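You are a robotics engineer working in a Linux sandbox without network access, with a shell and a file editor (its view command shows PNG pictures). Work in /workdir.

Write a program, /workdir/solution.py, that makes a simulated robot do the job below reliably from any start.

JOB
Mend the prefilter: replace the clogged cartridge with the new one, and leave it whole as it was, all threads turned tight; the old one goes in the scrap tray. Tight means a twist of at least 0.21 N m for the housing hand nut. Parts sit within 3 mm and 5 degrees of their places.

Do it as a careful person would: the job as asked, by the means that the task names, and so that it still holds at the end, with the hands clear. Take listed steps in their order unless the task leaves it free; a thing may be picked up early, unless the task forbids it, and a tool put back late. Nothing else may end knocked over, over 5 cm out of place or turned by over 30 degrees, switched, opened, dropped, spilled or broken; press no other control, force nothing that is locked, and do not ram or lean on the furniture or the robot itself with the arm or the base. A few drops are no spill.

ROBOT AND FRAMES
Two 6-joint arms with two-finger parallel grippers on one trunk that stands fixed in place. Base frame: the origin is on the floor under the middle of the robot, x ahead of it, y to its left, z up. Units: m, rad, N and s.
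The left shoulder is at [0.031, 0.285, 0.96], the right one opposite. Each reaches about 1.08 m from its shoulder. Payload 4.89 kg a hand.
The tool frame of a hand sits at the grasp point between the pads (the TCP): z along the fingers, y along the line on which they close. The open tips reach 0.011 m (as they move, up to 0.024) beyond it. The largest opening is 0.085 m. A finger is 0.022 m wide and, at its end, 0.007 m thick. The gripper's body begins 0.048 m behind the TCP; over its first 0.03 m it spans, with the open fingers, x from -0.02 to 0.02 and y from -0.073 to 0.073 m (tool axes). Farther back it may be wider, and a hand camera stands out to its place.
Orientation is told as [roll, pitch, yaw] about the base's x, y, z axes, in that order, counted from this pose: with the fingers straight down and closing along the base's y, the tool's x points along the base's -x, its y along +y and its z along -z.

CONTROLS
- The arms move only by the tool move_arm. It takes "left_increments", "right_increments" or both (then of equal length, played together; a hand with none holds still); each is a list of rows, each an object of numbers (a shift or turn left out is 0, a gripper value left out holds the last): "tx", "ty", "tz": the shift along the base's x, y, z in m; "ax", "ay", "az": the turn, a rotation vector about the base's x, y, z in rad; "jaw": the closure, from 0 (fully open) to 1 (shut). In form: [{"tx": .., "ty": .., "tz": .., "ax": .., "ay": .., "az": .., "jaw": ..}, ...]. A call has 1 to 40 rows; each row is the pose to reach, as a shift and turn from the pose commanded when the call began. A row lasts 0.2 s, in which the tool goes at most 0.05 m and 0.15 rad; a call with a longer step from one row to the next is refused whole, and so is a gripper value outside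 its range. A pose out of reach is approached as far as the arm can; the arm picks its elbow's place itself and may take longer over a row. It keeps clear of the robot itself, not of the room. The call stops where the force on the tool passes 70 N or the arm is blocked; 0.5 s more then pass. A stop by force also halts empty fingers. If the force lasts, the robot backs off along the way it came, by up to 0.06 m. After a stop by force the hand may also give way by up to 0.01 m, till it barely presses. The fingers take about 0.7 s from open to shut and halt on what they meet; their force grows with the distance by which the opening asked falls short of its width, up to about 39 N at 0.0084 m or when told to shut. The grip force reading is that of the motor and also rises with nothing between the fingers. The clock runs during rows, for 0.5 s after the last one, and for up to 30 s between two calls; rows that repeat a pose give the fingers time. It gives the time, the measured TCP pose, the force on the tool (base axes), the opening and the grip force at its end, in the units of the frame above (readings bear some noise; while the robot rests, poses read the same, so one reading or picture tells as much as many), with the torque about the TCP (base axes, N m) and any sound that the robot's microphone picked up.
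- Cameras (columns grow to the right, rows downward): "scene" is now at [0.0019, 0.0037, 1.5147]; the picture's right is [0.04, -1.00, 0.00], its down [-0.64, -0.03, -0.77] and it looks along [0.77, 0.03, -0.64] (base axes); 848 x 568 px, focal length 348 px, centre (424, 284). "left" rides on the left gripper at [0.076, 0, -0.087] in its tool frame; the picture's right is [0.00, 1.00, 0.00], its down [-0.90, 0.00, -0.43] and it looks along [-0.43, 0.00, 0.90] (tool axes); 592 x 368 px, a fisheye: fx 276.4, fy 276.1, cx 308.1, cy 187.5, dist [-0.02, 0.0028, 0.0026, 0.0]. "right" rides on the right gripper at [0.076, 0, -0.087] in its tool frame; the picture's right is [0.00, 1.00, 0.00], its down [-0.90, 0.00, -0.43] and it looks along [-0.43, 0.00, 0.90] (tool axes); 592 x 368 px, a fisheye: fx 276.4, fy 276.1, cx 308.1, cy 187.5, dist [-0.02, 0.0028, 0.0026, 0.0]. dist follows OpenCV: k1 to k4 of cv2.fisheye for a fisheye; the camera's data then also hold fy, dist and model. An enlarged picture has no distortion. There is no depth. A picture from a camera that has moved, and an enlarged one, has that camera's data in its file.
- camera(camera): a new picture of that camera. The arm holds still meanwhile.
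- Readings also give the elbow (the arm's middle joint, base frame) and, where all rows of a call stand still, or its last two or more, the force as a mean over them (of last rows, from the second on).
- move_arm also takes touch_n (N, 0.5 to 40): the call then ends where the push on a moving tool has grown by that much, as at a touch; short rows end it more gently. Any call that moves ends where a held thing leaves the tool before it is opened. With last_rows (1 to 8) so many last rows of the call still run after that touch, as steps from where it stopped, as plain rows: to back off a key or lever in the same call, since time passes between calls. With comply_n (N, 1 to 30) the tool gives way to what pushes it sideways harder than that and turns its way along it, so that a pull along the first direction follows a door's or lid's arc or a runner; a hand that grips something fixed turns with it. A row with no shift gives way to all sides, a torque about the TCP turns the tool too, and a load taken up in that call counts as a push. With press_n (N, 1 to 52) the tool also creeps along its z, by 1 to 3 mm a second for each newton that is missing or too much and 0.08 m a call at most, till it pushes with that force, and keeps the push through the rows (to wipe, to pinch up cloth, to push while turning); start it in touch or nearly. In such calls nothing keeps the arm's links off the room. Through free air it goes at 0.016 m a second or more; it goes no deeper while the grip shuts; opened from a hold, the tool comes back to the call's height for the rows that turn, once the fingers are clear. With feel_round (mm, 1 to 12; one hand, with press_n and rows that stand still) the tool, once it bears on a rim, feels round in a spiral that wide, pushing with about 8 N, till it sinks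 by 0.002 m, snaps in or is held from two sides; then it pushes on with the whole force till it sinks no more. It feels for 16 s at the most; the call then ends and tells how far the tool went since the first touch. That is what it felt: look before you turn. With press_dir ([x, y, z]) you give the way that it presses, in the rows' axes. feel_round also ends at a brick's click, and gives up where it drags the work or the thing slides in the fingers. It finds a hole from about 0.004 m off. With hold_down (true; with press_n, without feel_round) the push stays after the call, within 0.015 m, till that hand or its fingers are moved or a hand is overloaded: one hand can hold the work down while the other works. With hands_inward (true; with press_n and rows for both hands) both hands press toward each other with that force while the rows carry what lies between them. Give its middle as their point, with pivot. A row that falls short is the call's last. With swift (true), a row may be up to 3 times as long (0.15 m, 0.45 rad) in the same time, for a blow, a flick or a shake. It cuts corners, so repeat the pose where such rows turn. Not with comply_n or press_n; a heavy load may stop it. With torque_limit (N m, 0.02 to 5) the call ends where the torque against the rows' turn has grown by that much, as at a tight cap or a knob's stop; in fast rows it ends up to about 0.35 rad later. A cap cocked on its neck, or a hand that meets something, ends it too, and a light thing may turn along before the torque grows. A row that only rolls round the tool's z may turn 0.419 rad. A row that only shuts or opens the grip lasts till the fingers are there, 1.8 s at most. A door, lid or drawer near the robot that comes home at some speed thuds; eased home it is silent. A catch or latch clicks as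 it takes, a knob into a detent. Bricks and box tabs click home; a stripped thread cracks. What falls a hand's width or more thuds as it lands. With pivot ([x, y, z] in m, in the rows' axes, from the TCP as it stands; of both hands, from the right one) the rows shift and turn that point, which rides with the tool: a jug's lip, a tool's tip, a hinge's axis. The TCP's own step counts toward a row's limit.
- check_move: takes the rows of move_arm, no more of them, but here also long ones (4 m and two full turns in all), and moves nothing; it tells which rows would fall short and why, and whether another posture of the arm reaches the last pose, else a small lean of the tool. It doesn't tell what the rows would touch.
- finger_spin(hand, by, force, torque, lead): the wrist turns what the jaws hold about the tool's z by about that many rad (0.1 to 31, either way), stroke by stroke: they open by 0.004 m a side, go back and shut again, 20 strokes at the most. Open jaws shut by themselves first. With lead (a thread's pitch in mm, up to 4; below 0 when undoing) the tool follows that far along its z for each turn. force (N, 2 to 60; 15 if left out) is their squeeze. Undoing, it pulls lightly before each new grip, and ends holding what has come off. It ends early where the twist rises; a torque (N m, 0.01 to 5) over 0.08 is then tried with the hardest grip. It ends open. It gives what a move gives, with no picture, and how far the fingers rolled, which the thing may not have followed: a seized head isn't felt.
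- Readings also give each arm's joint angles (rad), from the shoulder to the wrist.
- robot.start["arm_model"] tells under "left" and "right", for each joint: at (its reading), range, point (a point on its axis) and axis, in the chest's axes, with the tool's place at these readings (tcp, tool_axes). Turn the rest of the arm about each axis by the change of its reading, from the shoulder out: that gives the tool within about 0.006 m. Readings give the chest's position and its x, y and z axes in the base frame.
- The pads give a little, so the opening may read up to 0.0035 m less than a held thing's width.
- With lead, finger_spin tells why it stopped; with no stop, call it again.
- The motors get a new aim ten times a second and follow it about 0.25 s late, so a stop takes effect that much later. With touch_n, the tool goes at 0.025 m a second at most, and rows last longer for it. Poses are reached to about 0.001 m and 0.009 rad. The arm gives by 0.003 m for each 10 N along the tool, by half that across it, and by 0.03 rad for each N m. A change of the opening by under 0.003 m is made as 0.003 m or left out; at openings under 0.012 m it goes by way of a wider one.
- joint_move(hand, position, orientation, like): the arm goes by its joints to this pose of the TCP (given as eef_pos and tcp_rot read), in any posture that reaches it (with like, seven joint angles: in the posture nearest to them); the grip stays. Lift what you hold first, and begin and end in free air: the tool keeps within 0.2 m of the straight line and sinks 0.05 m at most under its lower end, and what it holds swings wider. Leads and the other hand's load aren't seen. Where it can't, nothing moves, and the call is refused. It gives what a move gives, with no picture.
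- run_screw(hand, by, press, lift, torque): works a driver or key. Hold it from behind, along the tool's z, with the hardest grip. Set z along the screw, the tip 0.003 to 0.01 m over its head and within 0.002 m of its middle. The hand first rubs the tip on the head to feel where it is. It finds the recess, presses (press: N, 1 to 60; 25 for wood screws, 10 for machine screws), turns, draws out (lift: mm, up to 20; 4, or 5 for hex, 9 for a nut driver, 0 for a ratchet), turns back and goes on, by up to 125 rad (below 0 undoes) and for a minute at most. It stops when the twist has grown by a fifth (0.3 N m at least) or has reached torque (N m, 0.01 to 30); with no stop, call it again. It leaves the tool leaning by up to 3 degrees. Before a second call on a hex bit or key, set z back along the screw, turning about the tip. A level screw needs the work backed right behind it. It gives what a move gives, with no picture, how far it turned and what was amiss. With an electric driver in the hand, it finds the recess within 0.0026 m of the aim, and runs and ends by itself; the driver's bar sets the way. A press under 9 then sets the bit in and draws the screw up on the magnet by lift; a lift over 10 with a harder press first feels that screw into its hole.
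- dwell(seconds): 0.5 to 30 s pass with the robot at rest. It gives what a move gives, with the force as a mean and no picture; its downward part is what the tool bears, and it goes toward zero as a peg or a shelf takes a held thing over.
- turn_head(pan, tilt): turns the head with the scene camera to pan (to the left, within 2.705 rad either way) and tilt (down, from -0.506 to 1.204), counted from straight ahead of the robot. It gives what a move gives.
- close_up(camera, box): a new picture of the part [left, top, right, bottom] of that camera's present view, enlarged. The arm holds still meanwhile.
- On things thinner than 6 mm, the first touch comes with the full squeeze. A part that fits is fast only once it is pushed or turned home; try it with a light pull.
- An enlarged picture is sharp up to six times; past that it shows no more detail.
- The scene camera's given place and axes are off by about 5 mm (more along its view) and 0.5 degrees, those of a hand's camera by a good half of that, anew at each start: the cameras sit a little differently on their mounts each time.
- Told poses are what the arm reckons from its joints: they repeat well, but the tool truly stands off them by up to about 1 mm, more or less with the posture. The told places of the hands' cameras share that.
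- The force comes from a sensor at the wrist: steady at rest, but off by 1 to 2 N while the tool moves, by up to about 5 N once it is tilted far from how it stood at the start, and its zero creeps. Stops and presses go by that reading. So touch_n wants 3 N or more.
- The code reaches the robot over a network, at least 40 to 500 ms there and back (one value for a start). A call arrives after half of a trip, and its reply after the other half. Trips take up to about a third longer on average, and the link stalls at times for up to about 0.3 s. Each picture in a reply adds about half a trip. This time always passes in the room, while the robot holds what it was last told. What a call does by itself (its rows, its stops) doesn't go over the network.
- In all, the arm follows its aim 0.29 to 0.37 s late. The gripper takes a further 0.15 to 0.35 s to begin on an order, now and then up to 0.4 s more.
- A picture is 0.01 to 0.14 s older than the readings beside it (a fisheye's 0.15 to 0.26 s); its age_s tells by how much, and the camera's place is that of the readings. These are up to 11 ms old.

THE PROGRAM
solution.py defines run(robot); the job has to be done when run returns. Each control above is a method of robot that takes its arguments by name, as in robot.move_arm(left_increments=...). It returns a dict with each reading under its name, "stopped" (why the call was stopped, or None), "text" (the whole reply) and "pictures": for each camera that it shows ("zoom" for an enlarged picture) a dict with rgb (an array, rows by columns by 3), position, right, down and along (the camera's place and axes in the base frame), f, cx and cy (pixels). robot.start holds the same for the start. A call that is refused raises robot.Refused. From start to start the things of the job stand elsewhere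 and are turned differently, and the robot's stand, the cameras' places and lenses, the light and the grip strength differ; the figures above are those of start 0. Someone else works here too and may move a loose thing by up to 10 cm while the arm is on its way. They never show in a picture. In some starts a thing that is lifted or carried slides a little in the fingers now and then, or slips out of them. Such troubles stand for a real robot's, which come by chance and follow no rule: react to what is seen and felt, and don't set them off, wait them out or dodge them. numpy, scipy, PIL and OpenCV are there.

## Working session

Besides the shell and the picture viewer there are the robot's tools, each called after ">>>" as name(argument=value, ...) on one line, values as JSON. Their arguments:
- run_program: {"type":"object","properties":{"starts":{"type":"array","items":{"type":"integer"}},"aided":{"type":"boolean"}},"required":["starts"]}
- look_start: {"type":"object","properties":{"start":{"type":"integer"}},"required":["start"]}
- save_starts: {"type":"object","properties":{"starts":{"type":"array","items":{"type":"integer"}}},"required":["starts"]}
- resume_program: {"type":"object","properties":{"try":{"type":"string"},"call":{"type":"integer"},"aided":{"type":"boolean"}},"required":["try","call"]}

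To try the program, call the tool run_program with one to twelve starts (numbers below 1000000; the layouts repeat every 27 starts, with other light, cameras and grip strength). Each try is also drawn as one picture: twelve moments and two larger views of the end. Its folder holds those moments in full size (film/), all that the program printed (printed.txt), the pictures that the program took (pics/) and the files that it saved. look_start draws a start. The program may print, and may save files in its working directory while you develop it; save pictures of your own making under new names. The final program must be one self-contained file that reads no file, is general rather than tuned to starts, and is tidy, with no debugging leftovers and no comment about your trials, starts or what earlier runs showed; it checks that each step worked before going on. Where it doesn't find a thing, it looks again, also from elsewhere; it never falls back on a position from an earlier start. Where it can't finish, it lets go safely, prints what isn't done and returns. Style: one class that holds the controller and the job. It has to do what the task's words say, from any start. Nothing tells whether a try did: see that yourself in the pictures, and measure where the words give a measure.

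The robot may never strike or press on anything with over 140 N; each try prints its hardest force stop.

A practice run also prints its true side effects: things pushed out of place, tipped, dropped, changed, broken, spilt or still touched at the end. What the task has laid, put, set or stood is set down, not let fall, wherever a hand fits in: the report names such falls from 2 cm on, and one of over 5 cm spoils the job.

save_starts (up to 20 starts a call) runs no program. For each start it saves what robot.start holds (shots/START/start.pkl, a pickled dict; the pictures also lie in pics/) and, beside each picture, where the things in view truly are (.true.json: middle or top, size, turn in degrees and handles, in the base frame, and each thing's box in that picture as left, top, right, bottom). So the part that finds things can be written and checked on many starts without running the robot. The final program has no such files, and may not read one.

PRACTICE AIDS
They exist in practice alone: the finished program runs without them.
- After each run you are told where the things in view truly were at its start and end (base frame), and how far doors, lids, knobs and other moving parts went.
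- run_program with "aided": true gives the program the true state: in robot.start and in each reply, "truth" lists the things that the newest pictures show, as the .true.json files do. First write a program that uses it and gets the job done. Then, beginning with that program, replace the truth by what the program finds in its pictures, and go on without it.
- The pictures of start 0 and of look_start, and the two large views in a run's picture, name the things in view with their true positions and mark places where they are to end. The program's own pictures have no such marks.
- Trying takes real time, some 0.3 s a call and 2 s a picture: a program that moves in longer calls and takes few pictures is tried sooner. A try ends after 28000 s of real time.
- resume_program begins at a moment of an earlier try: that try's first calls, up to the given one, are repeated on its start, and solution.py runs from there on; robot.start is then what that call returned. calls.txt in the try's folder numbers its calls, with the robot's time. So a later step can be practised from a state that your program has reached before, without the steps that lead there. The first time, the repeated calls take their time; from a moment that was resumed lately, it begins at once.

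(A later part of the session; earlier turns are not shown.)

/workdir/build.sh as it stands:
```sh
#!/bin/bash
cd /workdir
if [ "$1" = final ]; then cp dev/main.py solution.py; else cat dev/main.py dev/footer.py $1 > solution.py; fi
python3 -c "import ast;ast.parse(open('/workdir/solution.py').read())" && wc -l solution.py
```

```bash
cd /workdir && sed -n 480,1000p dev/main.py
```

```text
            points, directions, seen = (a[0] for a in self.edges(view["position"], spec, place[None], turn.apply(axis)[None]))
            local = turn.inv().apply(points - place)
            pixels, normals = self.trace(view, points, directions)
            found, good = self.snap(tensor, pixels, normals, reach)
            good &= seen
            if good.sum() < 10:
                return top, axis, 0.0
            q = least_squares(lambda q: np.r_[misses(q), 0.5 * q], q, loss="cauchy", f_scale=0.7).x
        place, turn = moved(q)
        return place, turn.apply(axis), np.exp(-0.5 * misses(q) ** 2).sum() / seen.sum()

    def fit(self, view, part, tops, axes, freedom):
        """Refines the best few of the poses given; gives the top, the axis and the quality of the best."""
        spec = PARTS[part]
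        tops, axes = (array.reshape(-1, 3) for array in np.broadcast_arrays(tops, axes))
        scores = self.rate(view, spec, tops, axes)
        tensor = self.gradients(view["rgb"], 1.0)
        fits = []
        for _ in range(5):
            best = np.argmax(scores)
            fits.append(self.refine(view, tensor, spec, tops[best], axes[best], freedom))
            scores[np.linalg.norm(tops - tops[best], axis=1) + 0.03 * np.linalg.norm(axes - axes[best], axis=1) < 0.003] = -1
        top, axis, support = max(fits, key=lambda found: found[2])
        return top, axis, (support + self.rate(view, spec, top[None], axis[None])[0]) / 2

    def close_look(self, camera, part, top, axis, margin):
        spec = PARTS[part]
        ends = top - np.outer([0.0, spec["body"]], axis)
        spans = 1.2 * (spec["radius"] * np.sqrt(np.maximum(1 - axis * axis, 0.0)) + margin)
        return self.look(camera, np.array([ends + step for step in np.vstack([np.diag(spans), -np.diag(spans)])]))

    def inspect(self, camera, part, top, axis, spans, swings=(0.0, 0.0, 0.0)):
        """Fits a part that is within spans along, and swings about, the base's axes of a pose."""
        view = self.close_look(camera, part, top, axis, max(spans) + 0.004)
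        half = 0.5 * PARTS[part]["body"]
        axes = Rotation.from_rotvec(grid(np.zeros(3), swings, 0.05).reshape(-1, 3)).apply(axis)
        tops = grid(top - half * axis, spans, 0.001).reshape(-1, 1, 3) + half * axes
        return self.fit(view, part, tops, axes, np.diag([*spans, *np.minimum(swings, 0.1)]))

    def measure(self, camera, part, top, axis, spans, swings=(0.0, 0.0, 0.0)):
        top, axis, quality = self.inspect(camera, part, top, axis, spans, swings)
        if quality < GOOD_FIT:
            raise RuntimeError(f"the {camera} camera does not find the {part} where it should be")
        return top, axis

    def inspect_hold(self):
        """Checks that the part is still in the fingers, and measures how it sits there."""
        hand, part, point, axis = self.held
        self.check_hold()
        position, frame = self.pose(hand)
        top, axis = position + frame @ point, frame @ axis
        view = self.close_look(hand, part, top, axis, 0.016)
        shifts = grid(np.zeros(3), (0.012, 0.0, 0.014), 0.001).reshape(-1, 3) @ frame.T
        turns = Rotation.from_rotvec(np.linspace(-0.32, 0.32, 17)[:, None] * frame[:, 1]).apply(axis)
        freedom = np.vstack([np.c_[frame.T * [[0.01], [0.001], [0.01]], np.zeros((3, 3))], np.r_[0, 0, 0, 0.1 * frame[:, 1]]])
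        top, axis, quality = self.fit(view, part, top + shifts[:, None], turns, freedom)
        if quality > GOOD_FIT:
            self.held = (hand, part, frame.T @ (top - position), frame.T @ axis)

    def check_hold(self):
        hand, part = self.held[:2]
        if abs(self.readings[hand + "_grip_width"] - 2 * PARTS[part]["radius"] + 0.0015) > 0.005:
            raise RuntimeError(f"the {part} is not in the fingers")

    # ------------------------------------------------------------------ finding things

    def spot_filter(self):
        """The housing's top as the scene camera sees it, or None."""
        view = self.look("scene")
        _, _, stats, middles = cv2.connectedComponentsWithStats((view["colours"]["blue"] > 0.5).astype(np.uint8))
        tops = [np.zeros((0, 3))]
        for u, v in middles[1:][stats[1:, cv2.CC_STAT_AREA] > 60]:
            ray = unit((u - view["cx"]) * view["right"] + (v - view["cy"]) * view["down"] + view["f"] * view["along"])
            line = view["position"] + np.arange(0.7, 1.5, 0.02)[:, None] * ray + 0.04 * UP
            line = line[(line[:, 0] < 1.15) & (np.abs(line[:, 1]) < 0.6) & (line[:, 2] < 1.05)]
            tops += [grid(point, (0.0, 0.006, 0.009), 0.003).reshape(-1, 3) for point in line]
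        tops = np.vstack(tops)
        for _ in range(3):
            if not len(tops):
                break
            guess = self.match(view, HOUSING, tops, UP, 0.004)[0]
            zoom = self.close_look("scene", HOUSING, guess, UP, 0.04)
            top, _, quality = self.fit(zoom, HOUSING, self.along_ray(zoom, guess, 0.3, 0.03, 0.0013), UP, 0.03 * np.eye(6)[:3])
            if quality > GOOD_FIT:
                return top
            tops = tops[np.linalg.norm(self.project(view, tops) - self.project(view, guess), axis=1) > 12]
        return None

    @staticmethod
    def along_ray(view, point, depth, width, step):
        """Points round the line of sight through a point."""
        line = point + np.arange(-depth, depth, 10 * step)[:, None] * unit(point - view["position"])
        return grid(line[:, None, None, None], (0.0, 0.6 * width, width), step)

    def find_filter(self):
        """Finds the filter from the head, then measures it with a hand: two opposite views and a touch."""
        self.rest()
        self.base = None
        for pan in (0.0, 0.35, -0.35):
            self.call("turn_head", pan=pan, tilt=0.75)
            rough = self.spot_filter()
            if rough is not None:
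                break
        else:
            raise RuntimeError("the filter is not to be seen")
        self.base = rough - PARTS[HOUSING]["seat"] * UP
        hand = min(HANDS, key=lambda name: apart(rough, ARM_BASE[name]))
        self.set_jaws(hand, 0.044)
        nearer = -0.05 * unit((rough - ARM_BASE[hand]) * [1, 1, 0])
        self.travel(hand, self.seat(NUT) + nearer + 0.1 * UP, self.plumb(hand, 0.0))
        top = self.match(self.look(hand), HOUSING, self.along_ray(self.lens("scene"), rough, 0.06, 0.03, 0.0015), UP, 0.002)[0]
        top = self.measure(hand, HOUSING, top, UP, (0.014, 0.014, 0.02))[0] + PARTS[NUT]["height"] * UP
        sights = []
        for roll in (-np.pi / 2, np.pi / 2):
            self.base = top - PARTS[NUT]["seat"] * UP
            self.roll_to(hand, roll)
            self.go(hand, top + 0.038 * UP)
            sights.append(self.measure(hand, NUT, top, UP, (0.012, 0.012, 0.008))[0])
        top = np.mean(sights, 0)
        self.go(hand, top + 0.02 * UP, within=0.001)
        if self.feel_to(hand, top - 0.01 * UP, 4.0) < 0.002:
            raise RuntimeError("the fingers do not feel the housing")
        lid = np.r_[top[:2], self.pose(hand)[0][2] - FINGER_TIP]
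        self.go(hand, top + 0.038 * UP)
        self.base = lid - PARTS[HOUSING]["seat"] * UP
        self.calibrate(hand, sights[1], self.seat(NUT))
        self.calibrate("scene", rough, lid)
        self.places = {part: (self.seat(part), UP) for part in (OLD, HOUSING, NUT)}
        return True

    def calibrate_other_hand(self):
        """Shows the housing, whose place is known by now, to the camera of the other hand."""
        self.survey(NUT)
        plan = self.plan_grip(HOUSING, hands=[hand for hand in HANDS if not self.camera_errors[hand].any()])
        if plan:
            hand, frame = plan
            self.travel(hand, self.base, frame)
            seen = self.measure(hand, HOUSING, self.seat(HOUSING), UP, (0.008, 0.008, 0.008))[0]
            self.calibrate(hand, seen, self.seat(HOUSING))
        return True

    def find_tray(self, view):
        """Updates the tray's rim from the red patch in a picture; tells whether it was seen."""
        step = 0.002
        points = grid(self.base + 0.5 * TRAY_RIM * UP, (0.35, 0.55, 0.0), step)[:, :, 0]
        red = cv2.morphologyEx((self.shows(view, "red", points) > 0.5).astype(np.uint8), cv2.MORPH_OPEN, np.ones((3, 3)))
        red = cv2.morphologyEx(red, cv2.MORPH_CLOSE, np.ones((9, 9)))
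        patches = cv2.findContours(red, cv2.RETR_EXTERNAL, cv2.CHAIN_APPROX_SIMPLE)[0]
        patch = max(patches, key=cv2.contourArea, default=None)
        if patch is None or cv2.contourArea(patch) * step ** 2 < 0.008:
            return False
        corners = cv2.boxPoints(cv2.minAreaRect(patch))[:, ::-1] * step + points[0, 0, :2]
        corners = corners.mean(0) + 0.92 * (corners - corners.mean(0))
        self.tray = np.c_[corners, np.full(4, self.base[2] + TRAY_RIM)]
        return True

    def map_bench(self, view):
        """Notes the direction of the pipes and how much free bench there is round each point."""
        around = grid(np.zeros(3), (0.07, 0.07, 0.0), 0.002).reshape(-1, 3)
        around = around[np.linalg.norm(around, axis=1) < 0.07]
        copper = self.shows(view, "copper", self.base + 0.028 * UP + around)
        angle = np.angle(np.sum(copper * (around[:, 0] + 1j * around[:, 1]) ** 2)) / 2
        self.pipes = np.array([np.cos(angle), np.sin(angle), 0.0])
        step = 0.004
        points = grid(self.base, (0.35, 0.55, 0.0), step)[:, :, 0]
        free = cv2.medianBlur((self.shows(view, "bench", points) > 0.5).astype(np.uint8), 5)
        room = cv2.distanceTransform(np.pad(free, 1), cv2.DIST_L2, 5)[1:-1, 1:-1] * step
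        self.bench = (points.reshape(-1, 3), room.ravel())

    def floors(self, view, part):
        """Points of the bench and of the tray's floor where the part may be."""
        points = grid(self.base, (0.3, 0.6, 0.0), 0.003).reshape(-1, 3)
        ring = points[:, None] + (PARTS[part]["radius"] + 0.008) * np.c_[np.cos(YAWS), np.sin(YAWS), 0 * YAWS][::5]
        red = self.shows(view, "red", ring).mean(1)
        points[red > 0.3] += TRAY_FLOOR * UP
        possible = (self.shows(view, "bench", ring).mean(1) + red > 0.2) & (apart(points, self.base) > 0.05)
        for other, (top, _) in self.places.items():
            if other != part:
                possible &= apart(points, top) > 0.03
        return points[possible]

    def search_bench(self, camera, view, part):
        """Finds by colour where a part may rest, and takes a close look there; gives its pose or None."""
        spec = PARTS[part]
        floors = self.floors(view, part)
        sights = []
        for tilt in spec["tilts"]:
            axes = np.c_[np.sin(tilt) * np.cos(YAWS), np.sin(tilt) * np.sin(YAWS), np.cos(tilt) + 0 * YAWS][::3]
            axes, swing = (axes[:1], 0.0) if is_vertical(axes[0]) else (axes, np.pi)
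            middles = floors + (rest_height(part, tilt) - 0.5 * spec["body"] * np.cos(tilt)) * UP
            middles = middles[self.shows(view, spec["colour"], middles) > 0.3]
            for _ in range(3):
                if not len(middles):
                    break
                guess, axis, score = self.match(view, part, middles[:, None] + 0.5 * spec["body"] * axes, axes, 0.0025)
                if score < 0.3:
                    break
                middles = middles[apart(middles, guess - 0.5 * spec["body"] * axis) > 0.02]
                spans = (0.014, 0.012, 0.0) if swing else (0.026, 0.016, 0.0)
                top, axis, quality = self.inspect(camera, part, guess, axis, spans, (0.0, 0.0, swing))
                if quality > GOOD_FIT and self.match(view, part, top, axis, 0.0025)[2] > 0.25:
                    sights.append((quality - 0.01 * tilt, top, axis))
                    break
            if sights and part not in self.upset:
                break
            self.upset.add(part)
        return max(sights, key=lambda sight: sight[0])[1:] if sights else None

    def search_rod(self, camera, view, part):
        top, _, quality = self.inspect(camera, part, self.seat(part) + 0.02 * UP, UP, (0.0, 0.005, 0.024), self.wobble(part, UP))
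        return (top, UP) if quality > GOOD_FIT else None

    def wobble(self, part, axis):
        """How far a part may be turned from the pose in which it is expected."""
        if not is_vertical(axis):
            return 0.0, 0.0, 0.25
        return (0.1, 0.1, 0.0) if part in self.upset and self.on_rod(part) else (0.0, 0.0, 0.0)

    def overview(self):
        return self.look("scene", grid(self.base, (0.25, 0.5, 0.0), 0.25))

    def viewpoints(self):
        """Pictures of the bench from one place after another: the head first, then the hands."""
        self.rest()
        view = self.overview()
        self.map_bench(view)
        self.find_tray(view)
        yield "scene", view
        for hand in HANDS:
            for side in (0.25, 0.05):
                spot = self.base + [-0.2, side * OUTWARD[hand], 0.3]
                self.travel(hand, spot, attitude(0.0, 0.2))
                view = self.look(hand)
                if self.tray is None:
                    self.find_tray(view)
                yield hand, view
            self.rest()

    def survey(self, part):
        """Looks over the bench with the hands aside, notes where the loose parts are, and finds the part."""
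        first, second = (self.search_rod, self.search_bench)[::1 if self.on_rod(part) else -1]
        for camera, view in self.viewpoints():
            pose = first(camera, view, part) or second(camera, view, part)
            if pose:
                self.places[part] = pose
            for other in PARTS:
                if camera == "scene" and other != part and not self.on_rod(other):
                    sight = self.search_bench(camera, view, other)
                    if sight:
                        self.places[other] = sight
            if pose and self.tray is not None:
                self.rest()
                return
        raise RuntimeError(f"the {part if self.tray is not None else 'scrap tray'} is not to be seen")

    # ------------------------------------------------------------------ the thread

    def plumb(self, hand, roll):
        """Tool axes straight down over the rod, with the last joint at this roll."""
        frame = attitude(0.0, 0.0)
        return attitude(roll - self.wrist(hand, self.base, frame)[1], 0.0)

    def sweep(self, hand, angle, climb, first=(), last=(), **options):
        """Rolls the plumb tool about its own axis while it climbs; tells whether it was stopped."""
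        count = int(abs(angle) / 0.4) + 1
        steps = np.outer([*np.arange(1, count + 1) / count, 1.0], [0, 0, climb, 0, 0, angle])
        return self.play(hand, [*steps, *(steps[-1] + [0, 0, lift, 0, 0, 0] for lift in last)], first, **options)

    def roll_to(self, hand, roll, first=()):
        self.sweep(hand, roll - self.wrist(hand, *self.pose(hand))[1], 0.0, first)

    def regrip(self, hand, roll, top):
        """Opens, winds the wrist back to roll and shuts on the nut again, whose top is at this height."""
        self.roll_to(hand, roll, first=[{"jaw": 0.48}])
        aim = grip_point(NUT, np.r_[self.base[:2], top], UP, attitude(0.0, 0.0))
        if np.linalg.norm(self.pose(hand)[0] - aim) > 0.0007:
            self.go(hand, aim, self.plumb(hand, roll))
        self.set_jaws(hand, 0.0)
        if not 0.026 < self.readings[hand + "_grip_width"] < 0.036:
            raise RuntimeError("the fingers miss the nut")

    def unscrew(self, hand, top):
        """Undoes the nut stroke by stroke until a light pull lifts it."""
        lead = PITCH * STROKE / (2 * np.pi)
        for _ in range(12):
            self.regrip(hand, -STROKE / 2, top)
            slack = self.readings[hand + "_contact_force"][2]
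            start = self.pose(hand)[0][2]
            if self.sweep(hand, STROKE, lead, last=[0.002] * 3):
                raise RuntimeError("the nut does not turn")
            top = min(top + lead, self.seat(NUT)[2] + THREAD_LENGTH)
            pull = slack - self.readings[hand + "_contact_force"][2]
            if pull < 2.5 and self.pose(hand)[0][2] - start > lead + 0.001:
                if self.feel_to(hand, self.pose(hand)[0] + 0.014 * UP, 6.0) < 0.004:
                    return
        raise RuntimeError("the nut does not come off")

    def screw_down(self, hand, top):
        """Runs the nut down its thread with long sweeps, and tightens it with short, careful strokes."""
        lead = PITCH * STROKE / (2 * np.pi)
        while top > self.seat(NUT)[2] + 0.003:
            self.regrip(hand, STROKE / 2, top)
            starting = top > self.seat(NUT)[2] + THREAD_LENGTH - 0.003
            if self.sweep(hand, -STROKE, -lead - 0.001 * starting, torque_limit=0.12):
                break
            top -= lead
        self.regrip(hand, 1.5, top)
        if not any(self.tighten(hand, 12.0) and self.tighten(hand, 1.5) for _ in range(4)):
            raise RuntimeError("the nut does not come tight")

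    def tighten(self, hand, angle):
        reply = self.call("finger_spin", hand=hand, by=angle, lead=PITCH * 1000, torque=TWIST)
        return "rose to the torque" in (reply["stopped"] or "")

    # ------------------------------------------------------------------ handling parts

    def approach(self, part, plan):
        """Brings an open hand round the part, looking again on the way; gives the hand."""
        if not plan:
            raise RuntimeError(f"the {part} is out of reach")
        hand, frame = plan
        top, axis = self.places[part]
        fixed, swings = self.on_rod(part), self.wobble(part, axis)
        hover = max(extent(part, top, axis)[1], self.base[2] + ROD_TIP * fixed) + 0.04
        position = grip_point(part, top, axis, frame)
        self.set_jaws(hand, open_width(part))
        self.travel(hand, position, frame)
        self.descend(hand, np.r_[position[:2], hover])
        seen, turned = self.measure(hand, part, top, axis, (0.008, 0.008, 0.01) if fixed else (0.016, 0.016, 0.003), swings)
        if not is_vertical(axis):
            frame = Rotation.from_rotvec(np.angle(complex(*turned[:2]) / complex(*axis[:2])) * UP).as_matrix() @ frame
        position = grip_point(part, seen, turned, frame)
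        self.go(hand, np.r_[position[:2], hover], frame, within=0.002)
        self.descend(hand, position)
        top, axis = self.measure(hand, part, seen, turned, (0.006, 0.006, 0.002), np.minimum(swings, 0.05))
        if apart(top, self.base) < 0.002:
            top[:2] = self.base[:2]
        self.places[part] = (top, axis)
        self.go(hand, grip_point(part, top, axis, frame), frame, within=0.0007)
        return hand

    def descend(self, hand, position):
        if self.pose(hand)[0][2] > position[2] + 0.003 and self.feel_to(hand, position, 5.0) > 0.004:
            raise RuntimeError(f"the {hand} hand meets something on its way down")

    def lift(self, hand, part):
        """Takes the part that the open hand stands round, and lifts it clear."""
        top, axis = self.places[part]
        position, frame = self.pose(hand)
        hold = (hand, part, frame.T @ (top - position) * [1, 0, 1], unit(frame.T @ axis * [1, 0, 1]))
        if part == NUT and self.on_rod(NUT):
            self.unscrew(hand, top[2])
            self.held = hold
        else:
            self.set_jaws(hand, 0.0)
            self.held = hold
            self.check_hold()
            if self.on_rod(part) and self.feel_to(hand, position + 0.015 * UP, 20.0) > 0.006:
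                self.release()
                raise RuntimeError(f"the {part} is stuck")
        self.rise(hand, self.travel_height(frame, self.held))
        self.check_hold()

    def carry(self, top, gap, tilt=0.0):
        """Carries the held part until it hangs gap short of its place; gives the tool's position for that place."""
        hand, part = self.held[:2]
        self.places[part] = (top, UP)
        for measured in (False, True):
            _, position, frame = self.stance(hand, part, self.held[2:], top, tilt, self.obstacles(part))
            if position is None:
                raise RuntimeError(f"the {hand} hand cannot take the {part} to its place")
            if not measured:
                self.travel(hand, position + gap * UP, frame)
                if self.pose(hand)[0][2] > position[2] + gap + 0.01:
                    self.go(hand, position + gap * UP)
                self.inspect_hold()
        self.go(hand, position + gap * UP, frame, within=0.001 if self.on_rod(part) else 0.003)
        return position

    def release(self):
        hand, part = self.held[:2]
        self.set_jaws(hand, open_width(part))
        self.held = None

    def set_down(self, floor, tilt=0.0):
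        """Brings the held part to rest on a point of the bench or of the tray."""
        hand, part = self.held[:2]
        position = self.carry(floor + rest_height(part, tilt) * UP, 0.025, tilt)
        if abs(self.feel_to(hand, position - 0.012 * UP, 4.0) - 0.012) > 0.005:
            raise RuntimeError(f"the {part} does not come to rest where it should")
        self.check_hold()
        self.release()

    def park(self, tilt=0.0):
        self.set_down(self.free_spot(*self.held[:2]), tilt)

    def tilt_of(self, part):
        return min(PARTS[part]["tilts"], key=lambda tilt: abs(np.cos(tilt) - self.places[part][1][2]))

    def stand_up(self, part):
        """Moves a fallen or far part to a free spot, as nearly upright as one grip can bring it."""
        for tilt in PARTS[part]["tilts"]:
            plan = self.plan_grip(part, tilt=tilt)
            if plan or tilt == self.tilt_of(part):
                break
        self.lift(self.approach(part, plan), part)
        self.park(tilt)

    def slide_on(self):
        """Lowers the held part over the rod, feeling for the hole if it catches."""
        hand, part = self.held[:2]
        top = self.seat(part) + THREAD_LENGTH * (part == NUT) * UP
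        position = self.carry(top, self.base[2] + ROD_TIP + 0.012 + PARTS[part]["height"] - top[2])
        for _ in range(3):
            if self.feel_to(hand, position - 0.004 * UP, 5.0) < 0.0065:
                break
            self.check_hold()
            self.play(hand, np.zeros((3, 6)), press_n=8, feel_round=4, press_dir=[0, 0, -1])
            position = np.r_[self.pose(hand)[0][:2], position[2]]
            if self.pose(hand)[0][2] < position[2] + 0.0025:
                break
        else:
            raise RuntimeError(f"the {part} does not go over the rod")
        self.check_hold()
        if part != NUT:
            self.feel_to(hand, self.pose(hand)[0] - 0.006 * UP, 12.0)
        self.release()

    def let_go(self):
        """Puts down whatever a hand still holds, and opens the hands."""
        if self.held:
            hand, part, _, axis = self.held
            if self.readings[hand + "_grip_width"] > 0.015:
                self.rise(hand, self.travel_height(self.pose(hand)[1], self.held))
                self.map_bench(self.overview())
                self.park(min(PARTS[part]["tilts"], key=lambda tilt: abs(tilt - np.arccos(min(-axis[2], 1.0)))))
            self.upset.add(part)
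            self.held = None
        for hand in HANDS:
            if self.readings[hand + "_finger_force"] > 5:
                self.set_jaws(hand, self.readings[hand + "_grip_width"] + 0.016)

    # ------------------------------------------------------------------ the job

    def in_tray(self, part):
        top, axis = self.places[part]
        middle = tuple(map(float, top - 0.5 * PARTS[part]["height"] * axis))
        return cv2.pointPolygonTest(self.tray[:, :2].astype(np.float32), middle[:2], True) > 0.012

    def stands_at(self, hand, part, top, tolerance):
        """Draws the hand back and looks whether the part stands upright at top."""
        self.rise(hand, max(top[2], self.base[2] + ROD_TIP * self.on_rod(part)) + 0.04)
        return np.linalg.norm(self.measure(hand, part, top, UP, (0.008, 0.008, 0.008))[0] - top) < tolerance

    def take_off(self, part):
        self.survey(part)
        if not self.on_rod(part):
            return True
        hand = self.approach(part, self.plan_grip(part, leans=[0.0] if part == NUT else LEANS))
        self.lift(hand, part)
        self.park()
        return self.stands_at(hand, part, self.places[part][0], 0.008)

    def scrap(self):
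        self.survey(OLD)
        floor, tilt = self.tray.mean(0) + (TRAY_FLOOR - TRAY_RIM) * UP, self.tilt_of(OLD)
        plan = self.plan_grip(OLD, floor + rest_height(OLD, tilt) * UP, tilt)
        if plan:
            self.lift(self.approach(OLD, plan), OLD)
            self.set_down(floor, tilt)
        elif not self.in_tray(OLD):
            self.stand_up(OLD)
        self.survey(OLD)
        return self.in_tray(OLD)

    def put_on(self, part):
        for _ in range(4):
            self.survey(part)
            plan = self.tilt_of(part) == 0 and self.plan_grip(part, self.seat(part), leans=[0.0] if part == NUT else LEANS)
            if plan:
                break
            self.stand_up(part)
        hand = self.approach(part, plan)
        threaded = part == NUT and self.on_rod(NUT) and self.places[NUT][0][2] < self.seat(NUT)[2] + THREAD_LENGTH + 0.002
        if not threaded:
            self.lift(hand, part)
            self.slide_on()
        if part == NUT:
            self.screw_down(hand, self.places[NUT][0][2])
        return self.stands_at(hand, part, self.seat(part), 0.0025)

    def run(self):
        steps = [
            ("find the filter", self.find_filter),
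            ("check the second hand's camera", self.calibrate_other_hand),
            ("undo the hand nut", lambda: self.take_off(NUT)),
            ("take the housing off", lambda: self.take_off(HOUSING)),
            ("put the clogged cartridge in the scrap tray", self.scrap),
            ("fit the new cartridge", lambda: self.put_on(NEW)),
            ("put the housing back", lambda: self.put_on(HOUSING)),
            ("screw the hand nut tight", lambda: self.put_on(NUT)),
        ]
        for index, (name, step) in enumerate(steps):
            if not self.attempt(name, step):
                print("Not done:", "; ".join(name for name, _ in steps[index:]))
                break
        self.attempt("take the hands clear", lambda: self.rest() or True)

    def attempt(self, name, step):
        for _ in range(5):
            try:
                self.let_go()
                if step():
                    print("Done:", name)
                    return True
                print(f"Could not yet {name}: the check afterwards failed")
            except (RuntimeError, self.robot.Refused) as trouble:
                print(f"Could not yet {name}: {trouble}")
        return False
```

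```bash
cd /workdir && cat dev/footer.py && ls runs | tail -20 && ls dev
```

```text
# ---- development logging ----
import time as _time, traceback as _tb
_NAMES = {NUT: "housing hand nut", HOUSING: "filter housing", OLD: "clogged cartridge", NEW: "new cartridge"}
_T = {}
_N = [0]
_r = lambda v, n=4: np.round(np.asarray(v, float), n).tolist()
_LOG = open("log.txt", "w")
def _log(*a):
    _LOG.write(" ".join(map(str, a)) + "\n"); _LOG.flush()
import builtins as _b
def print(*a):
    _log(*a)
    if not a[0].startswith("Done"): _b.print("#%d" % _N[0], " ".join(a)[:170])
def _truth_top(part):
    t = _T.get(_NAMES[part])
    return None if t is None else np.array([t["centre"][0], t["centre"][1], t["foot_top_z"][1]])
def _wrap():
    P = PrefilterJob
    call, fit, match = P.call, P.fit, P.match
    def call2(self, control, **a):
        rep = call(self, control, **a)
        _N[0] += 1
        for t in rep.get("truth") or []:
            _T[t["name"]] = t
        who = [f.name for f in _tb.extract_stack()[:-1] if f.name not in ("run", "attempt", "<lambda>", "play", "move", "<module>", "call2") and hasattr(P, f.name)]
        h = a.get("hand") or ("left" if "left_increments" in a else "right" if "right_increments" in a else None)
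        s = "#%d %s %s" % (_N[0], rep.get("time_s", ""), ">".join(who[-3:]))
        if h:
            g = lambda k: rep.get(h + k)
            s += " %s p%s r%s F%s Tz%s w%s" % (h[0].upper(), g("_eef_pos"), g("_tcp_rot"), g("_contact_force"), g("_wrist_torque")[2], g("_grip_width"))
            extra = [l for l in rep["text"].split("\n") if not l.startswith(("left_", "right_", "chest", "head", "time_s", "left joints", "right joints")) and l != rep["stopped"] and not l.startswith("stops so far")]
            if rep["stopped"]: s += " STOP " + rep["stopped"][:90]
            if extra: s += " " + str(extra)
        else:
            s += " %s %s" % (control, a)
        _log(s.replace(", ", ","))
        return rep
    def fit2(self, view, part, tops, axes, freedom):
        o = fit(self, view, part, tops, axes, freedom)
        t = _truth_top(part)
        _log("     fit", part, _r(o[0]), "axis", _r(o[1][:2], 3), "q %.2f" % o[2], "moved", _r((o[0] - tops.reshape(-1, 3).mean(0)) * 1e3, 1), "" if t is None else "ERR %s tilt %s" % (_r((o[0] - t) * 1e3, 1), _T[_NAMES[part]].get("tilt")))
        return o
    def match2(self, view, part, tops, axes, margin):
        o = match(self, view, part, tops, axes, margin)
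        t = _truth_top(part)
        _log("     match", part, _r(o[0]), _r(o[1], 2), "score %.2f" % o[2], "" if t is None else "err %s" % _r((o[0] - t) * 1e3, 1))
        return o
    P.call, P.fit, P.match = call2, fit2, match2
    cal = P.calibrate
    def cal2(self, camera, seen, known):
        cal(self, camera, seen, known)
        _log("     calibrate", camera, _r(self.camera_errors[camera] * 1e3, 2), "base", _r(self.base))
    P.calibrate = cal2
    ft = P.find_tray
    def ft2(self, view):
        o = ft(self, view)
        t = _T.get("scrap tray")
        _log("     tray", o, self.tray is not None and _r(self.tray.mean(0), 3), self.tray is not None and _r([apart(self.tray[0], self.tray[1]), apart(self.tray[1], self.tray[2])], 3), t and t["centre"], "pipes", self.pipes is not None and _r(self.pipes, 2))
        return o
    P.find_tray = ft2
_wrap()
013_start2
013_start3
013_start4
013_start5
013_start6
013_start7
013_start8
013_start9
014_start11
014_start12
014_start13
014_start14
014_start15
014_start16
014_start17
014_start18
014_start19
014_start5
014_start7
014_start9
data.py
ed.py
ef.py
footer.py
main.py
main_v1.py
main_v2.py
pic.py
res.pkl
shape.py
stats.py
t_hold.py
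t_neg.py
t_off.py
tools.py
```

```bash
cd /workdir && ./build.sh && cp dev/main.py dev/main_v3.py
```

```text
1065 solution.py
```

>>> run_program(starts=[5,11,13,19,20,21,22,23,24,25,26,32], aided=true)

```text
start 5: the program ran to its end; ended at 599 s after 268 calls; force stops 0; side effects: none; picture: runs/015_start5/film.png
truly, at the start (base frame, m): new cartridge middle [0.759, 0.202, 0.772], turned 114.0 degrees; filter housing middle [0.85, 0.09, 0.813], turned -90.0 degrees; housing hand nut middle [0.85, 0.09, 0.861], turned -90.0 degrees; scrap tray inside top [0.812, 0.357, 0.744], turned -29.0 degrees; scrap tray middle [0.812, 0.357, 0.755], turned -119.0 degrees
truly, at the end (base frame, m): new cartridge middle [0.85, 0.09, 0.806], turned 120.0 degrees; filter housing middle [0.851, 0.09, 0.813], turned -82.0 degrees; housing hand nut middle [0.85, 0.09, 0.861], turned 95.0 degrees; clogged cartridge middle [0.819, 0.357, 0.776], turned -68.0 degrees; scrap tray inside top [0.812, 0.357, 0.744], turned -29.0 degrees
#94 Could not yet take the housing off: the housing has slipped out of the fingers

start 11: the program ran to its end; ended at 566 s after 242 calls; force stops 0; side effects: none; picture: runs/015_start11/film.png
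truly, at the start (base frame, m): new cartridge middle [0.725, -0.097, 0.772], turned 163.0 degrees; filter housing middle [0.8, 0.04, 0.813], turned -90.0 degrees; housing hand nut middle [0.8, 0.04, 0.861], turned -90.0 degrees; scrap tray inside top [0.76, 0.211, 0.744], turned 21.0 degrees
truly, at the end (base frame, m): new cartridge middle [0.8, 0.04, 0.806], turned 174.0 degrees; filter housing middle [0.801, 0.04, 0.813], turned -90.0 degrees; housing hand nut middle [0.8, 0.04, 0.861], turned 104.0 degrees; clogged cartridge middle [0.762, 0.211, 0.776], turned -78.0 degrees; scrap tray inside top [0.76, 0.211, 0.744], turned 21.0 degrees
#142 Could not yet fit the new cartridge: the left camera does not find the new cartridge where it should be

start 13: the program ran to its end; ended at 505 s after 233 calls; force stops 0; side effects: none; picture: runs/015_start13/film.png
truly, at the start (base frame, m): new cartridge middle [0.832, -0.042, 0.772], turned 168.0 degrees; filter housing middle [0.85, 0.09, 0.813], turned -90.0 degrees; housing hand nut middle [0.85, 0.09, 0.861], turned -90.0 degrees; scrap tray inside top [0.827, 0.328, 0.744], turned 13.0 degrees
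truly, at the end (base frame, m): new cartridge middle [0.85, 0.09, 0.806], turned -150.0 degrees; filter housing middle [0.85, 0.09, 0.813], turned -90.0 degrees; housing hand nut middle [0.85, 0.09, 0.861], turned 103.0 degrees; clogged cartridge middle [0.831, 0.332, 0.776], turned -72.0 degrees; scrap tray inside top [0.827, 0.328, 0.744], turned 13.0 degrees

start 19: the program ran to its end; ended at 660 s after 268 calls; force stops 0; side effects: none; picture: runs/015_start19/film.png
truly, at the start (base frame, m): new cartridge middle [0.793, -0.267, 0.772], turned -146.0 degrees; filter housing middle [0.8, -0.11, 0.813], turned -90.0 degrees; housing hand nut middle [0.8, -0.11, 0.861], turned -90.0 degrees; scrap tray inside top [0.743, 0.115, 0.744], turned 7.0 degrees; scrap tray middle [0.743, 0.115, 0.755], turned -83.0 degrees
truly, at the end (base frame, m): new cartridge middle [0.8, -0.11, 0.806], turned -133.0 degrees; filter housing middle [0.801, -0.11, 0.813], turned -91.0 degrees; housing hand nut middle [0.8, -0.11, 0.861], turned 110.0 degrees; clogged cartridge middle [0.747, 0.115, 0.776], turned -72.0 degrees; scrap tray inside top [0.743, 0.115, 0.744], turned 7.0 degrees
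#182 Could not yet put the housing back: the housing does not go over the rod

start 20: the program ran to its end; ended at 572 s after 275 calls; force stops 0; side effects: cf nut on the floor; picture: runs/015_start20/film.png
truly, at the start (base frame, m): new cartridge middle [0.843, -0.211, 0.772], turned -149.0 degrees; filter housing middle [0.85, -0.06, 0.813], turned -90.0 degrees; housing hand nut middle [0.85, -0.06, 0.861], turned -90.0 degrees; scrap tray inside top [0.838, 0.134, 0.744], turned -21.0 degrees; scrap tray middle [0.838, 0.134, 0.755], turned -111.0 degrees
truly, at the end (base frame, m): new cartridge middle [0.85, -0.06, 0.806], turned -137.0 degrees; filter housing middle [0.849, -0.06, 0.813], turned -89.0 degrees; housing hand nut middle [0.923, -0.227, 0.015], turned -136.0 degrees; clogged cartridge middle [0.842, 0.136, 0.776], turned -78.0 degrees; scrap tray inside top [0.838, 0.134, 0.744], turned -21.0 degrees
#200 Could not yet screw the hand nut tight: the hand nut has slipped out of the fingers
#219 Could not yet screw the hand nut tight: the right camera does not find the hand nut where it should be
#237 Could not yet screw the hand nut tight: the right camera does not find the hand nut where it should be
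#255 Could not yet screw the hand nut tight: the right camera does not find the hand nut where it should be
#273 Could not yet screw the hand nut tight: the right camera does not find the hand nut where it should be
#273 Not done: screw the hand nut tight

start 21: the program ran to its end; ended at 587 s after 244 calls; force stops 0; side effects: none; picture: runs/015_start21/film.png
truly, at the start (base frame, m): new cartridge middle [0.887, -0.226, 0.772], turned -26.0 degrees; filter housing middle [0.85, 0.04, 0.813], turned -90.0 degrees; housing hand nut middle [0.85, 0.04, 0.861], turned -90.0 degrees; scrap tray inside top [0.795, 0.281, 0.744], turned 7.0 degrees
truly, at the end (base frame, m): new cartridge middle [0.85, 0.04, 0.806], turned -11.0 degrees; filter housing middle [0.85, 0.04, 0.813], turned -90.0 degrees; housing hand nut middle [0.85, 0.04, 0.861], turned 106.0 degrees; clogged cartridge middle [0.801, 0.284, 0.776], turned -72.0 degrees; scrap tray inside top [0.795, 0.281, 0.744], turned 7.0 degrees
#143 Could not yet fit the new cartridge: the right camera does not find the new cartridge where it should be

start 22: the program ran to its end; ended at 525 s after 234 calls; force stops 0; side effects: none; picture: runs/015_start22/film.png
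truly, at the start (base frame, m): new cartridge middle [0.883, -0.163, 0.772], turned 112.0 degrees; filter housing middle [0.75, -0.06, 0.813], turned -90.0 degrees; housing hand nut middle [0.75, -0.06, 0.861], turned -90.0 degrees; scrap tray inside top [0.757, 0.188, 0.744], turned 18.0 degrees; scrap tray middle [0.757, 0.188, 0.755], turned -72.0 degrees
truly, at the end (base frame, m): new cartridge middle [0.75, -0.06, 0.806], turned 124.0 degrees; filter housing middle [0.75, -0.06, 0.813], turned -78.0 degrees; housing hand nut middle [0.75, -0.06, 0.861], turned 109.0 degrees; clogged cartridge middle [0.76, 0.188, 0.776], turned -72.0 degrees; scrap tray inside top [0.757, 0.188, 0.744], turned 18.0 degrees

start 23: the program ran to its end; ended at 749 s after 309 calls; force stops 0; side effects: none; picture: runs/015_start23/film.png
truly, at the start (base frame, m): new cartridge middle [0.792, -0.212, 0.772], turned -87.0 degrees; filter housing middle [0.85, -0.06, 0.813], turned -90.0 degrees; housing hand nut middle [0.85, -0.06, 0.861], turned -90.0 degrees; scrap tray inside top [0.8, 0.13, 0.744], turned -12.0 degrees
truly, at the end (base frame, m): new cartridge middle [0.85, -0.06, 0.806], turned -70.0 degrees; filter housing middle [0.85, -0.059, 0.813], turned 18.0 degrees; housing hand nut middle [0.85, -0.06, 0.861], turned 115.0 degrees; clogged cartridge middle [0.801, 0.131, 0.776], turned -78.0 degrees; scrap tray inside top [0.8, 0.13, 0.744], turned -12.0 degrees
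#175 Could not yet put the housing back: the housing has slipped out of the fingers
#197 Could not yet put the housing back: the housing has slipped out of the fingers

start 24: the program ran to its end; ended at 538 s after 232 calls; force stops 0; side effects: none; picture: runs/015_start24/film.png
truly, at the start (base frame, m): new cartridge middle [0.817, -0.151, 0.772], turned 129.0 degrees; filter housing middle [0.8, -0.01, 0.813], turned -90.0 degrees; housing hand nut middle [0.8, -0.01, 0.861], turned -90.0 degrees; scrap tray inside top [0.773, 0.22, 0.744], turned -27.0 degrees; scrap tray middle [0.773, 0.22, 0.755], turned -117.0 degrees
truly, at the end (base frame, m): new cartridge middle [0.8, -0.01, 0.806], turned 135.0 degrees; filter housing middle [0.8, -0.009, 0.813], turned -89.0 degrees; housing hand nut middle [0.8, -0.01, 0.861], turned 112.0 degrees; clogged cartridge middle [0.781, 0.222, 0.776], turned -72.0 degrees; scrap tray inside top [0.773, 0.22, 0.744], turned -27.0 degrees

start 25: the program ran to its end; ended at 511 s after 239 calls; force stops 0; side effects: none; picture: runs/015_start25/film.png
truly, at the start (base frame, m): new cartridge middle [0.75, -0.132, 0.772], turned 149.0 degrees; filter housing middle [0.85, 0.04, 0.813], turned -90.0 degrees; housing hand nut middle [0.85, 0.04, 0.861], turned -90.0 degrees; scrap tray inside top [0.826, 0.295, 0.744], turned -8.0 degrees
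truly, at the end (base frame, m): new cartridge middle [0.85, 0.041, 0.806], turned 162.0 degrees; filter housing middle [0.85, 0.04, 0.813], turned -90.0 degrees; housing hand nut middle [0.85, 0.04, 0.861], turned 102.0 degrees; clogged cartridge middle [0.833, 0.3, 0.776], turned -72.0 degrees; scrap tray inside top [0.826, 0.295, 0.744], turned -8.0 degrees

start 26: the program ran to its end; ended at 558 s after 237 calls; force stops 0; side effects: none; picture: runs/015_start26/film.png
truly, at the start (base frame, m): new cartridge middle [0.853, -0.264, 0.772], turned 118.0 degrees; filter housing middle [0.8, -0.01, 0.813], turned -90.0 degrees; housing hand nut middle [0.8, -0.01, 0.861], turned -90.0 degrees; scrap tray inside top [0.798, 0.176, 0.744], turned 7.0 degrees
truly, at the end (base frame, m): new cartridge middle [0.8, -0.01, 0.806], turned 135.0 degrees; filter housing middle [0.8, -0.009, 0.813], turned -87.0 degrees; housing hand nut middle [0.8, -0.01, 0.861], turned 65.0 degrees; clogged cartridge middle [0.801, 0.176, 0.776], turned -72.0 degrees; scrap tray inside top [0.798, 0.176, 0.744], turned 7.0 degrees

start 32: the program ran to its end; ended at 538 s after 233 calls; force stops 0; side effects: none; picture: runs/015_start32/film.png
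truly, at the start (base frame, m): new cartridge middle [0.759, 0.202, 0.772], turned 114.0 degrees; filter housing middle [0.85, 0.09, 0.813], turned -90.0 degrees; housing hand nut middle [0.85, 0.09, 0.861], turned -90.0 degrees; scrap tray inside top [0.812, 0.357, 0.744], turned -29.0 degrees
truly, at the end (base frame, m): new cartridge middle [0.85, 0.09, 0.806], turned 108.0 degrees; filter housing middle [0.851, 0.09, 0.813], turned -90.0 degrees; housing hand nut middle [0.85, 0.09, 0.861], turned 103.0 degrees; clogged cartridge middle [0.818, 0.361, 0.776], turned -71.0 degrees; scrap tray inside top [0.812, 0.357, 0.744], turned -29.0 degrees
```

```bash
cd /workdir && awk '/^#18[0-9] /,/^#222 /' runs/015_start20/log.txt | cut -c1-260; ls runs/015_start20 runs/015_start20/film
```

```text
#180 359.5 put_on>slide_on>feel_to R p[0.8502,-0.0603,0.8572] r[0.002,-0.07,0.309] F[-0.5,-0.1,-1.4] Tz-0.01 w0.0571 STOP stopped in row 6 (right hand): the force on the tool changed by as much as was asked; the 
#181 364.9 put_on>slide_on R p[0.8489,-0.0609,0.8409] r[0.002,-0.08,0.307] F[-0.1,0.6,-0.2] Tz-0.02 w0.0571 STOP stopped in row 3 (right hand): it sank and bears again,or is held from two sides; the com ['the right tool went since the first touch: [-0.0014,-0.
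#182 366.2 put_on>slide_on>feel_to R p[0.8492,-0.0607,0.8408] r[0.002,-0.08,0.309] F[-1.7,-1.9,9.2] Tz0.01 w0.0571
#183 368.0 slide_on>release>set_jaws R p[0.8492,-0.0607,0.8408] r[0.002,-0.08,0.309] F[-1.0,0.1,-0.7] Tz0.0 w0.0751
#184 369.9 stands_at>rise>go R p[0.848,-0.0608,0.9023] r[0.002,-0.08,0.309] F[-0.9,-0.1,-0.7] Tz-0.03 w0.0751
#185  inspect>close_look>look close_up {'camera': 'right','box': [220,93,380,260]}
     fit housing [0.849, -0.0606, 0.8527] axis [0.0, 0.0] q 0.74 moved [-1.3, -0.2, 0.5] ERR [0.0, -0.6, 0.7] tilt 0
Done: put the housing back
#186 372.3 travel>rise>go R p[0.8485,-0.0608,0.9235] r[0.002,-0.08,0.309] F[-1.0,-0.2,-0.8] Tz-0.02 w0.0751
#187 376.5 rest>travel>go R p[0.5104,-0.3901,1.1195] r[-0.002,0.0,-0.002] F[-0.6,0.1,-0.3] Tz-0.01 w0.0751
#188  viewpoints>overview>look close_up {'camera': 'scene','box': [249,229,645,344]}
     tray True [0.843, 0.136, 0.77] [0.14, 0.149] [0.838, 0.134, 0.755] pipes [0.0, 1.0, 0.0]
     match hand nut [0.7453, -0.1624, 0.7592] [0.0, 0.0, 1.0] score 0.87 err [-4.7, 1.6, 0.2]
#189  inspect>close_look>look close_up {'camera': 'scene','box': [461,284,511,334]}
     fit hand nut [0.7493, -0.1637, 0.7592] axis [0.0, 0.0] q 0.84 moved [4.0, -1.3, 0.0] ERR [-0.7, 0.3, 0.2] tilt 0
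     match hand nut [0.7493, -0.1637, 0.7592] [0.0, 0.0, 1.0] score 0.72 err [-0.7, 0.3, 0.2]
     match clogged cartridge [0.8443, 0.1346, 0.8082] [0.0, 0.0, 1.0] score 0.62 err [2.3, -1.4, 0.2]
#190  inspect>close_look>look close_up {'camera': 'scene','box': [355,248,405,298]}
     fit clogged cartridge [0.8433, 0.1356, 0.8082] axis [0.0, 0.0] q 0.82 moved [-1.0, 1.0, -0.0] ERR [1.3, -0.4, 0.2] tilt 0
     match clogged cartridge [0.8433, 0.1356, 0.8082] [0.0, 0.0, 1.0] score 0.63 err [1.3, -0.4, 0.2]
#191 380.4 put_on>approach>set_jaws R p[0.5105,-0.39,1.1195] r[-0.002,0.002,-0.002] F[-0.5,0.1,0.1] Tz0.0 w0.0503
#192 383.9 approach>travel>go R p[0.7492,-0.1634,0.9233] r[0.002,0.0,0.208] F[-0.6,-0.1,-0.5] Tz0.0 w0.0503
#193 389.9 approach>descend>feel_to R p[0.7492,-0.1642,0.7991] r[0.002,0.0,0.208] F[-0.9,0.1,-0.3] Tz0.0 w0.0503
#194  inspect>close_look>look close_up {'camera': 'right','box': [225,131,380,272]}
     fit hand nut [0.75, -0.1638, 0.7593] axis [0.0, 0.0] q 0.81 moved [0.7, -0.1, 0.1] ERR [-0.0, 0.2, 0.3] tilt 0
#195 392.2 put_on>approach>go R p[0.7493,-0.1643,0.7993] r[0.002,0.0,0.208] F[-0.8,0.1,-0.4] Tz-0.01 w0.0503
#196 394.5 approach>descend>feel_to R p[0.7501,-0.1635,0.768] r[0.002,0.0,0.208] F[-0.8,0.0,-0.6] Tz0.0 w0.0503
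#197  inspect>close_look>look close_up {'camera': 'right','box': [232,176,370,296]}
     fit hand nut [0.7504, -0.1639, 0.7589] axis [0.0, 0.0] q 0.76 moved [0.5, -0.1, -0.4] ERR [0.4, 0.1, -0.1] tilt 0
#198 396.6 put_on>approach>go R p[0.7505,-0.1634,0.767] r[0.002,0.0,0.208] F[-0.6,0.1,-0.8] Tz0.0 w0.0503
#199 398.2 put_on>lift>set_jaws R p[0.7507,-0.1634,0.7672] r[0.002,0.0,0.211] F[-0.6,0.3,-0.6] Tz0.0 w0.0309
#200 400.4 lift>rise>go R p[0.7504,-0.1635,0.9131] r[0.002,0.0,0.211] F[-0.7,0.2,-1.0] Tz-0.01 w0.0 STOP stopped in row 8 (right hand): the held thing left the tool; the commanded pose is now the ['heard: thud']
Could not yet screw the hand nut tight: the hand nut has slipped out of the fingers
#201 401.8 let_go>set_jaws R p[0.7505,-0.1635,0.9129] r[0.002,0.0,0.211] F[-0.6,0.0,-0.9] Tz-0.02 w0.016 ['heard: thud,thud']
#202 403.2 travel>rise>go R p[0.7503,-0.1633,0.9231] r[0.002,0.0,0.211] F[-0.6,-0.4,-0.5] Tz0.0 w0.016
#203 406.6 rest>travel>go R p[0.5104,-0.3901,1.1202] r[0.002,0.004,0.005] F[-0.8,0.0,-0.6] Tz-0.01 w0.016
#204  viewpoints>overview>look close_up {'camera': 'scene','box': [249,229,645,344]}
     tray True [0.843, 0.136, 0.77] [0.14, 0.149] [0.838, 0.134, 0.755] pipes [0.01, 1.0, 0.0]
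     match hand nut [0.6643, -0.5494, 0.7592] [0.0, 0.0, 1.0] score 0.55 err [-258.7, -322.4, 723.2]
#205  inspect>close_look>look close_up {'camera': 'scene','box': [611,304,661,354]}
     fit hand nut [0.6404, -0.5538, 0.7592] axis [0.0, 0.0] q 0.21 moved [-23.9, -4.4, 0.0] ERR [-282.6, -326.8, 723.2] tilt 90
     match hand nut [0.6643, -0.5284, 0.7592] [0.0, 0.0, 1.0] score 0.36 err [-258.7, -301.4, 723.2]
#206  inspect>close_look>look close_up {'camera': 'scene','box': [603,304,653,354]}
     fit hand nut [0.6501, -0.5212, 0.7592] axis [0.0, 0.0] q 0.14 moved [-14.1, 7.3, 0.0] ERR [-272.9, -294.2, 723.2] tilt 90
     match hand nut [0.6643, -0.4774, 0.7592] [0.0, 0.0, 1.0] score 0.34 err [-258.7, -250.4, 723.2]
#207  inspect>close_look>look close_up {'camera': 'scene','box': [583,304,633,354]}
     fit hand nut [0.6424, -0.4813, 0.7592] axis [0.0, 0.0] q 0.12 moved [-21.8, -3.9, 0.0] ERR [-280.6, -254.3, 723.2] tilt 90
     match hand nut [0.6672, -0.4632, 0.7591] [-0.59, 0.43, 0.68] score 0.75 err [-255.8, -236.2, 723.1]
#208  inspect>close_look>look close_up {'camera': 'scene','box': [585,308,635,358]}
     fit hand nut [0.6713, -0.4584, 0.7591] axis [0.731, -0.009] q 0.56 moved [1.0, 7.1, 0.0] ERR [-251.7, -231.4, 723.1] tilt 90
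     match hand nut [0.6713, -0.4584, 0.7591] [0.73, -0.01, 0.68] score 0.37 err [-251.7, -231.4, 723.1]
     match hand nut [0.6583, 0.4037, 0.7565] [0.0, 1.0, 0.0] score 0.57 err [-264.7, 630.7, 720.5]
#209  inspect>close_look>look close_up {'camera': 'scene','box': [260,310,310,360]}
     fit hand nut [0.6414, 0.4006, 0.7565] axis [-0.521, 0.854] q 0.38 moved [-16.9, 2.1, -0.0] ERR [-281.6, 627.6, 720.5] tilt 90
     match hand nut [0.8143, -0.1033, 0.7565] [0.0, 1.0, 0.0] score 0.49 err [-108.7, 123.7, 720.5]
#210  inspect>close_look>look close_up {'camera': 'scene','box': [451,271,501,321]}
     fit hand nut [0.7974, -0.0996, 0.7565] axis [-0.96, 0.279] q 0.36 moved [-16.8, 8.9, -0.0] ERR [-125.6, 127.4, 720.5] tilt 90
     match hand nut [0.9804, -0.1398, 0.7565] [-0.95, 0.31, 0.0] score 0.45 err [57.4, 87.2, 720.5]
#211  inspect>close_look>look close_up {'camera': 'scene','box': [454,234,504,284]}
     fit hand nut [0.9981, -0.1267, 0.7565] axis [0.107, 0.994] q 0.52 moved [12.8, 14.8, -0.0] ERR [75.1, 100.3, 720.5] tilt 90
     match hand nut [0.6703, -0.5524, 0.7402] [0.0, 0.0, -1.0] score 0.57 err [-252.7, -325.4, 704.2]
#212  inspect>close_look>look close_up {'camera': 'scene','box': [610,305,660,355]}
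     fit hand nut [0.6439, -0.5572, 0.7402] axis [0.0, 0.0] q 0.19 moved [-26.4, -4.8, 0.0] ERR [-279.1, -330.2, 704.2] tilt 90
     match hand nut [0.6703, -0.5314, 0.7402] [0.0, 0.0, -1.0] score 0.37 err [-252.7, -304.4, 704.2]
#213  inspect>close_look>look close_up {'camera': 'scene','box': [602,305,652,355]}
     fit hand nut [0.6627, -0.5293, 0.7402] axis [0.0, 0.0] q 0.13 moved [-7.5, 2.1, 0.0] ERR [-260.3, -302.3, 704.2] tilt 90
     match hand nut [0.6733, -0.4084, 0.7402] [0.0, 0.0, -1.0] score 0.33 err [-249.7, -181.4, 704.2]
#214  inspect>close_look>look close_up {'camera': 'scene','box': [555,304,605,354]}
     fit hand nut [0.6633, -0.3972, 0.7402] axis [0.0, 0.0] q 0.15 moved [-9.9, 11.2, 0.0] ERR [-259.7, -170.2, 704.2] tilt 90
     match clogged cartridge [0.8503, 0.1376, 0.8082] [0.0, 0.0, 1.0] score 0.60 err [8.3, 1.6, 0.2]
#215  inspect>close_look>look close_up {'camera': 'scene','box': [354,246,404,296]}
     fit clogged cartridge [0.8433, 0.1356, 0.8082] axis [0.0, 0.0] q 0.81 moved [-6.9, -2.0, -0.0] ERR [1.3, -0.4, 0.2] tilt 0
     match clogged cartridge [0.8433, 0.1356, 0.8082] [0.0, 0.0, 1.0] score 0.61 err [1.3, -0.4, 0.2]
#216 430.9 stand_up>approach>set_jaws R p[0.5105,-0.3901,1.1203] r[0.002,0.003,-0.004] F[-0.8,0.3,-0.7] Tz-0.01 w0.0507
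#217 433.7 approach>travel>go R p[0.6725,-0.4583,0.9225] r[0.0,0.398,-0.005] F[0.5,1.1,0.2] Tz0.07 w0.0507
#218 439.2 approach>descend>feel_to R p[0.6727,-0.4582,0.8116] r[0.0,0.396,-0.005] F[0.1,1.0,0.7] Tz0.07 w0.0507
#219  inspect>close_look>look close_up {'camera': 'right','box': [233,158,376,290]}
     fit hand nut [0.6699, -0.4428, 0.7621] axis [0.731, -0.029] q 0.25 moved [-1.3, 15.6, 3.0] ERR [-253.1, -215.8, 726.1] tilt 90
Could not yet screw the hand nut tight: the right camera does not find the hand nut where it should be
#220 444.9 travel>rise>go R p[0.6722,-0.4583,0.9231] r[0.0,0.396,-0.005] F[0.0,1.4,0.3] Tz0.09 w0.0507
#221 447.7 rest>travel>go R p[0.5104,-0.3904,1.1203] r[0.004,-0.002,-0.006] F[-1.0,0.1,-0.8] Tz-0.01 w0.0507
#222  viewpoints>overview>look close_up {'camera': 'scene','box': [249,229,645,344]}
runs/015_start20:
calls.txt
film
film.png
log.txt
pics
printed.txt
solution.py

runs/015_start20/film:
00_0s.png
01_21s.png
02_48s.png
03_81s.png
04_107s.png
05_136s.png
06_174s.png
07_220s.png
08_277s.png
09_372s.png
10_464s.png
11_572s.png
```

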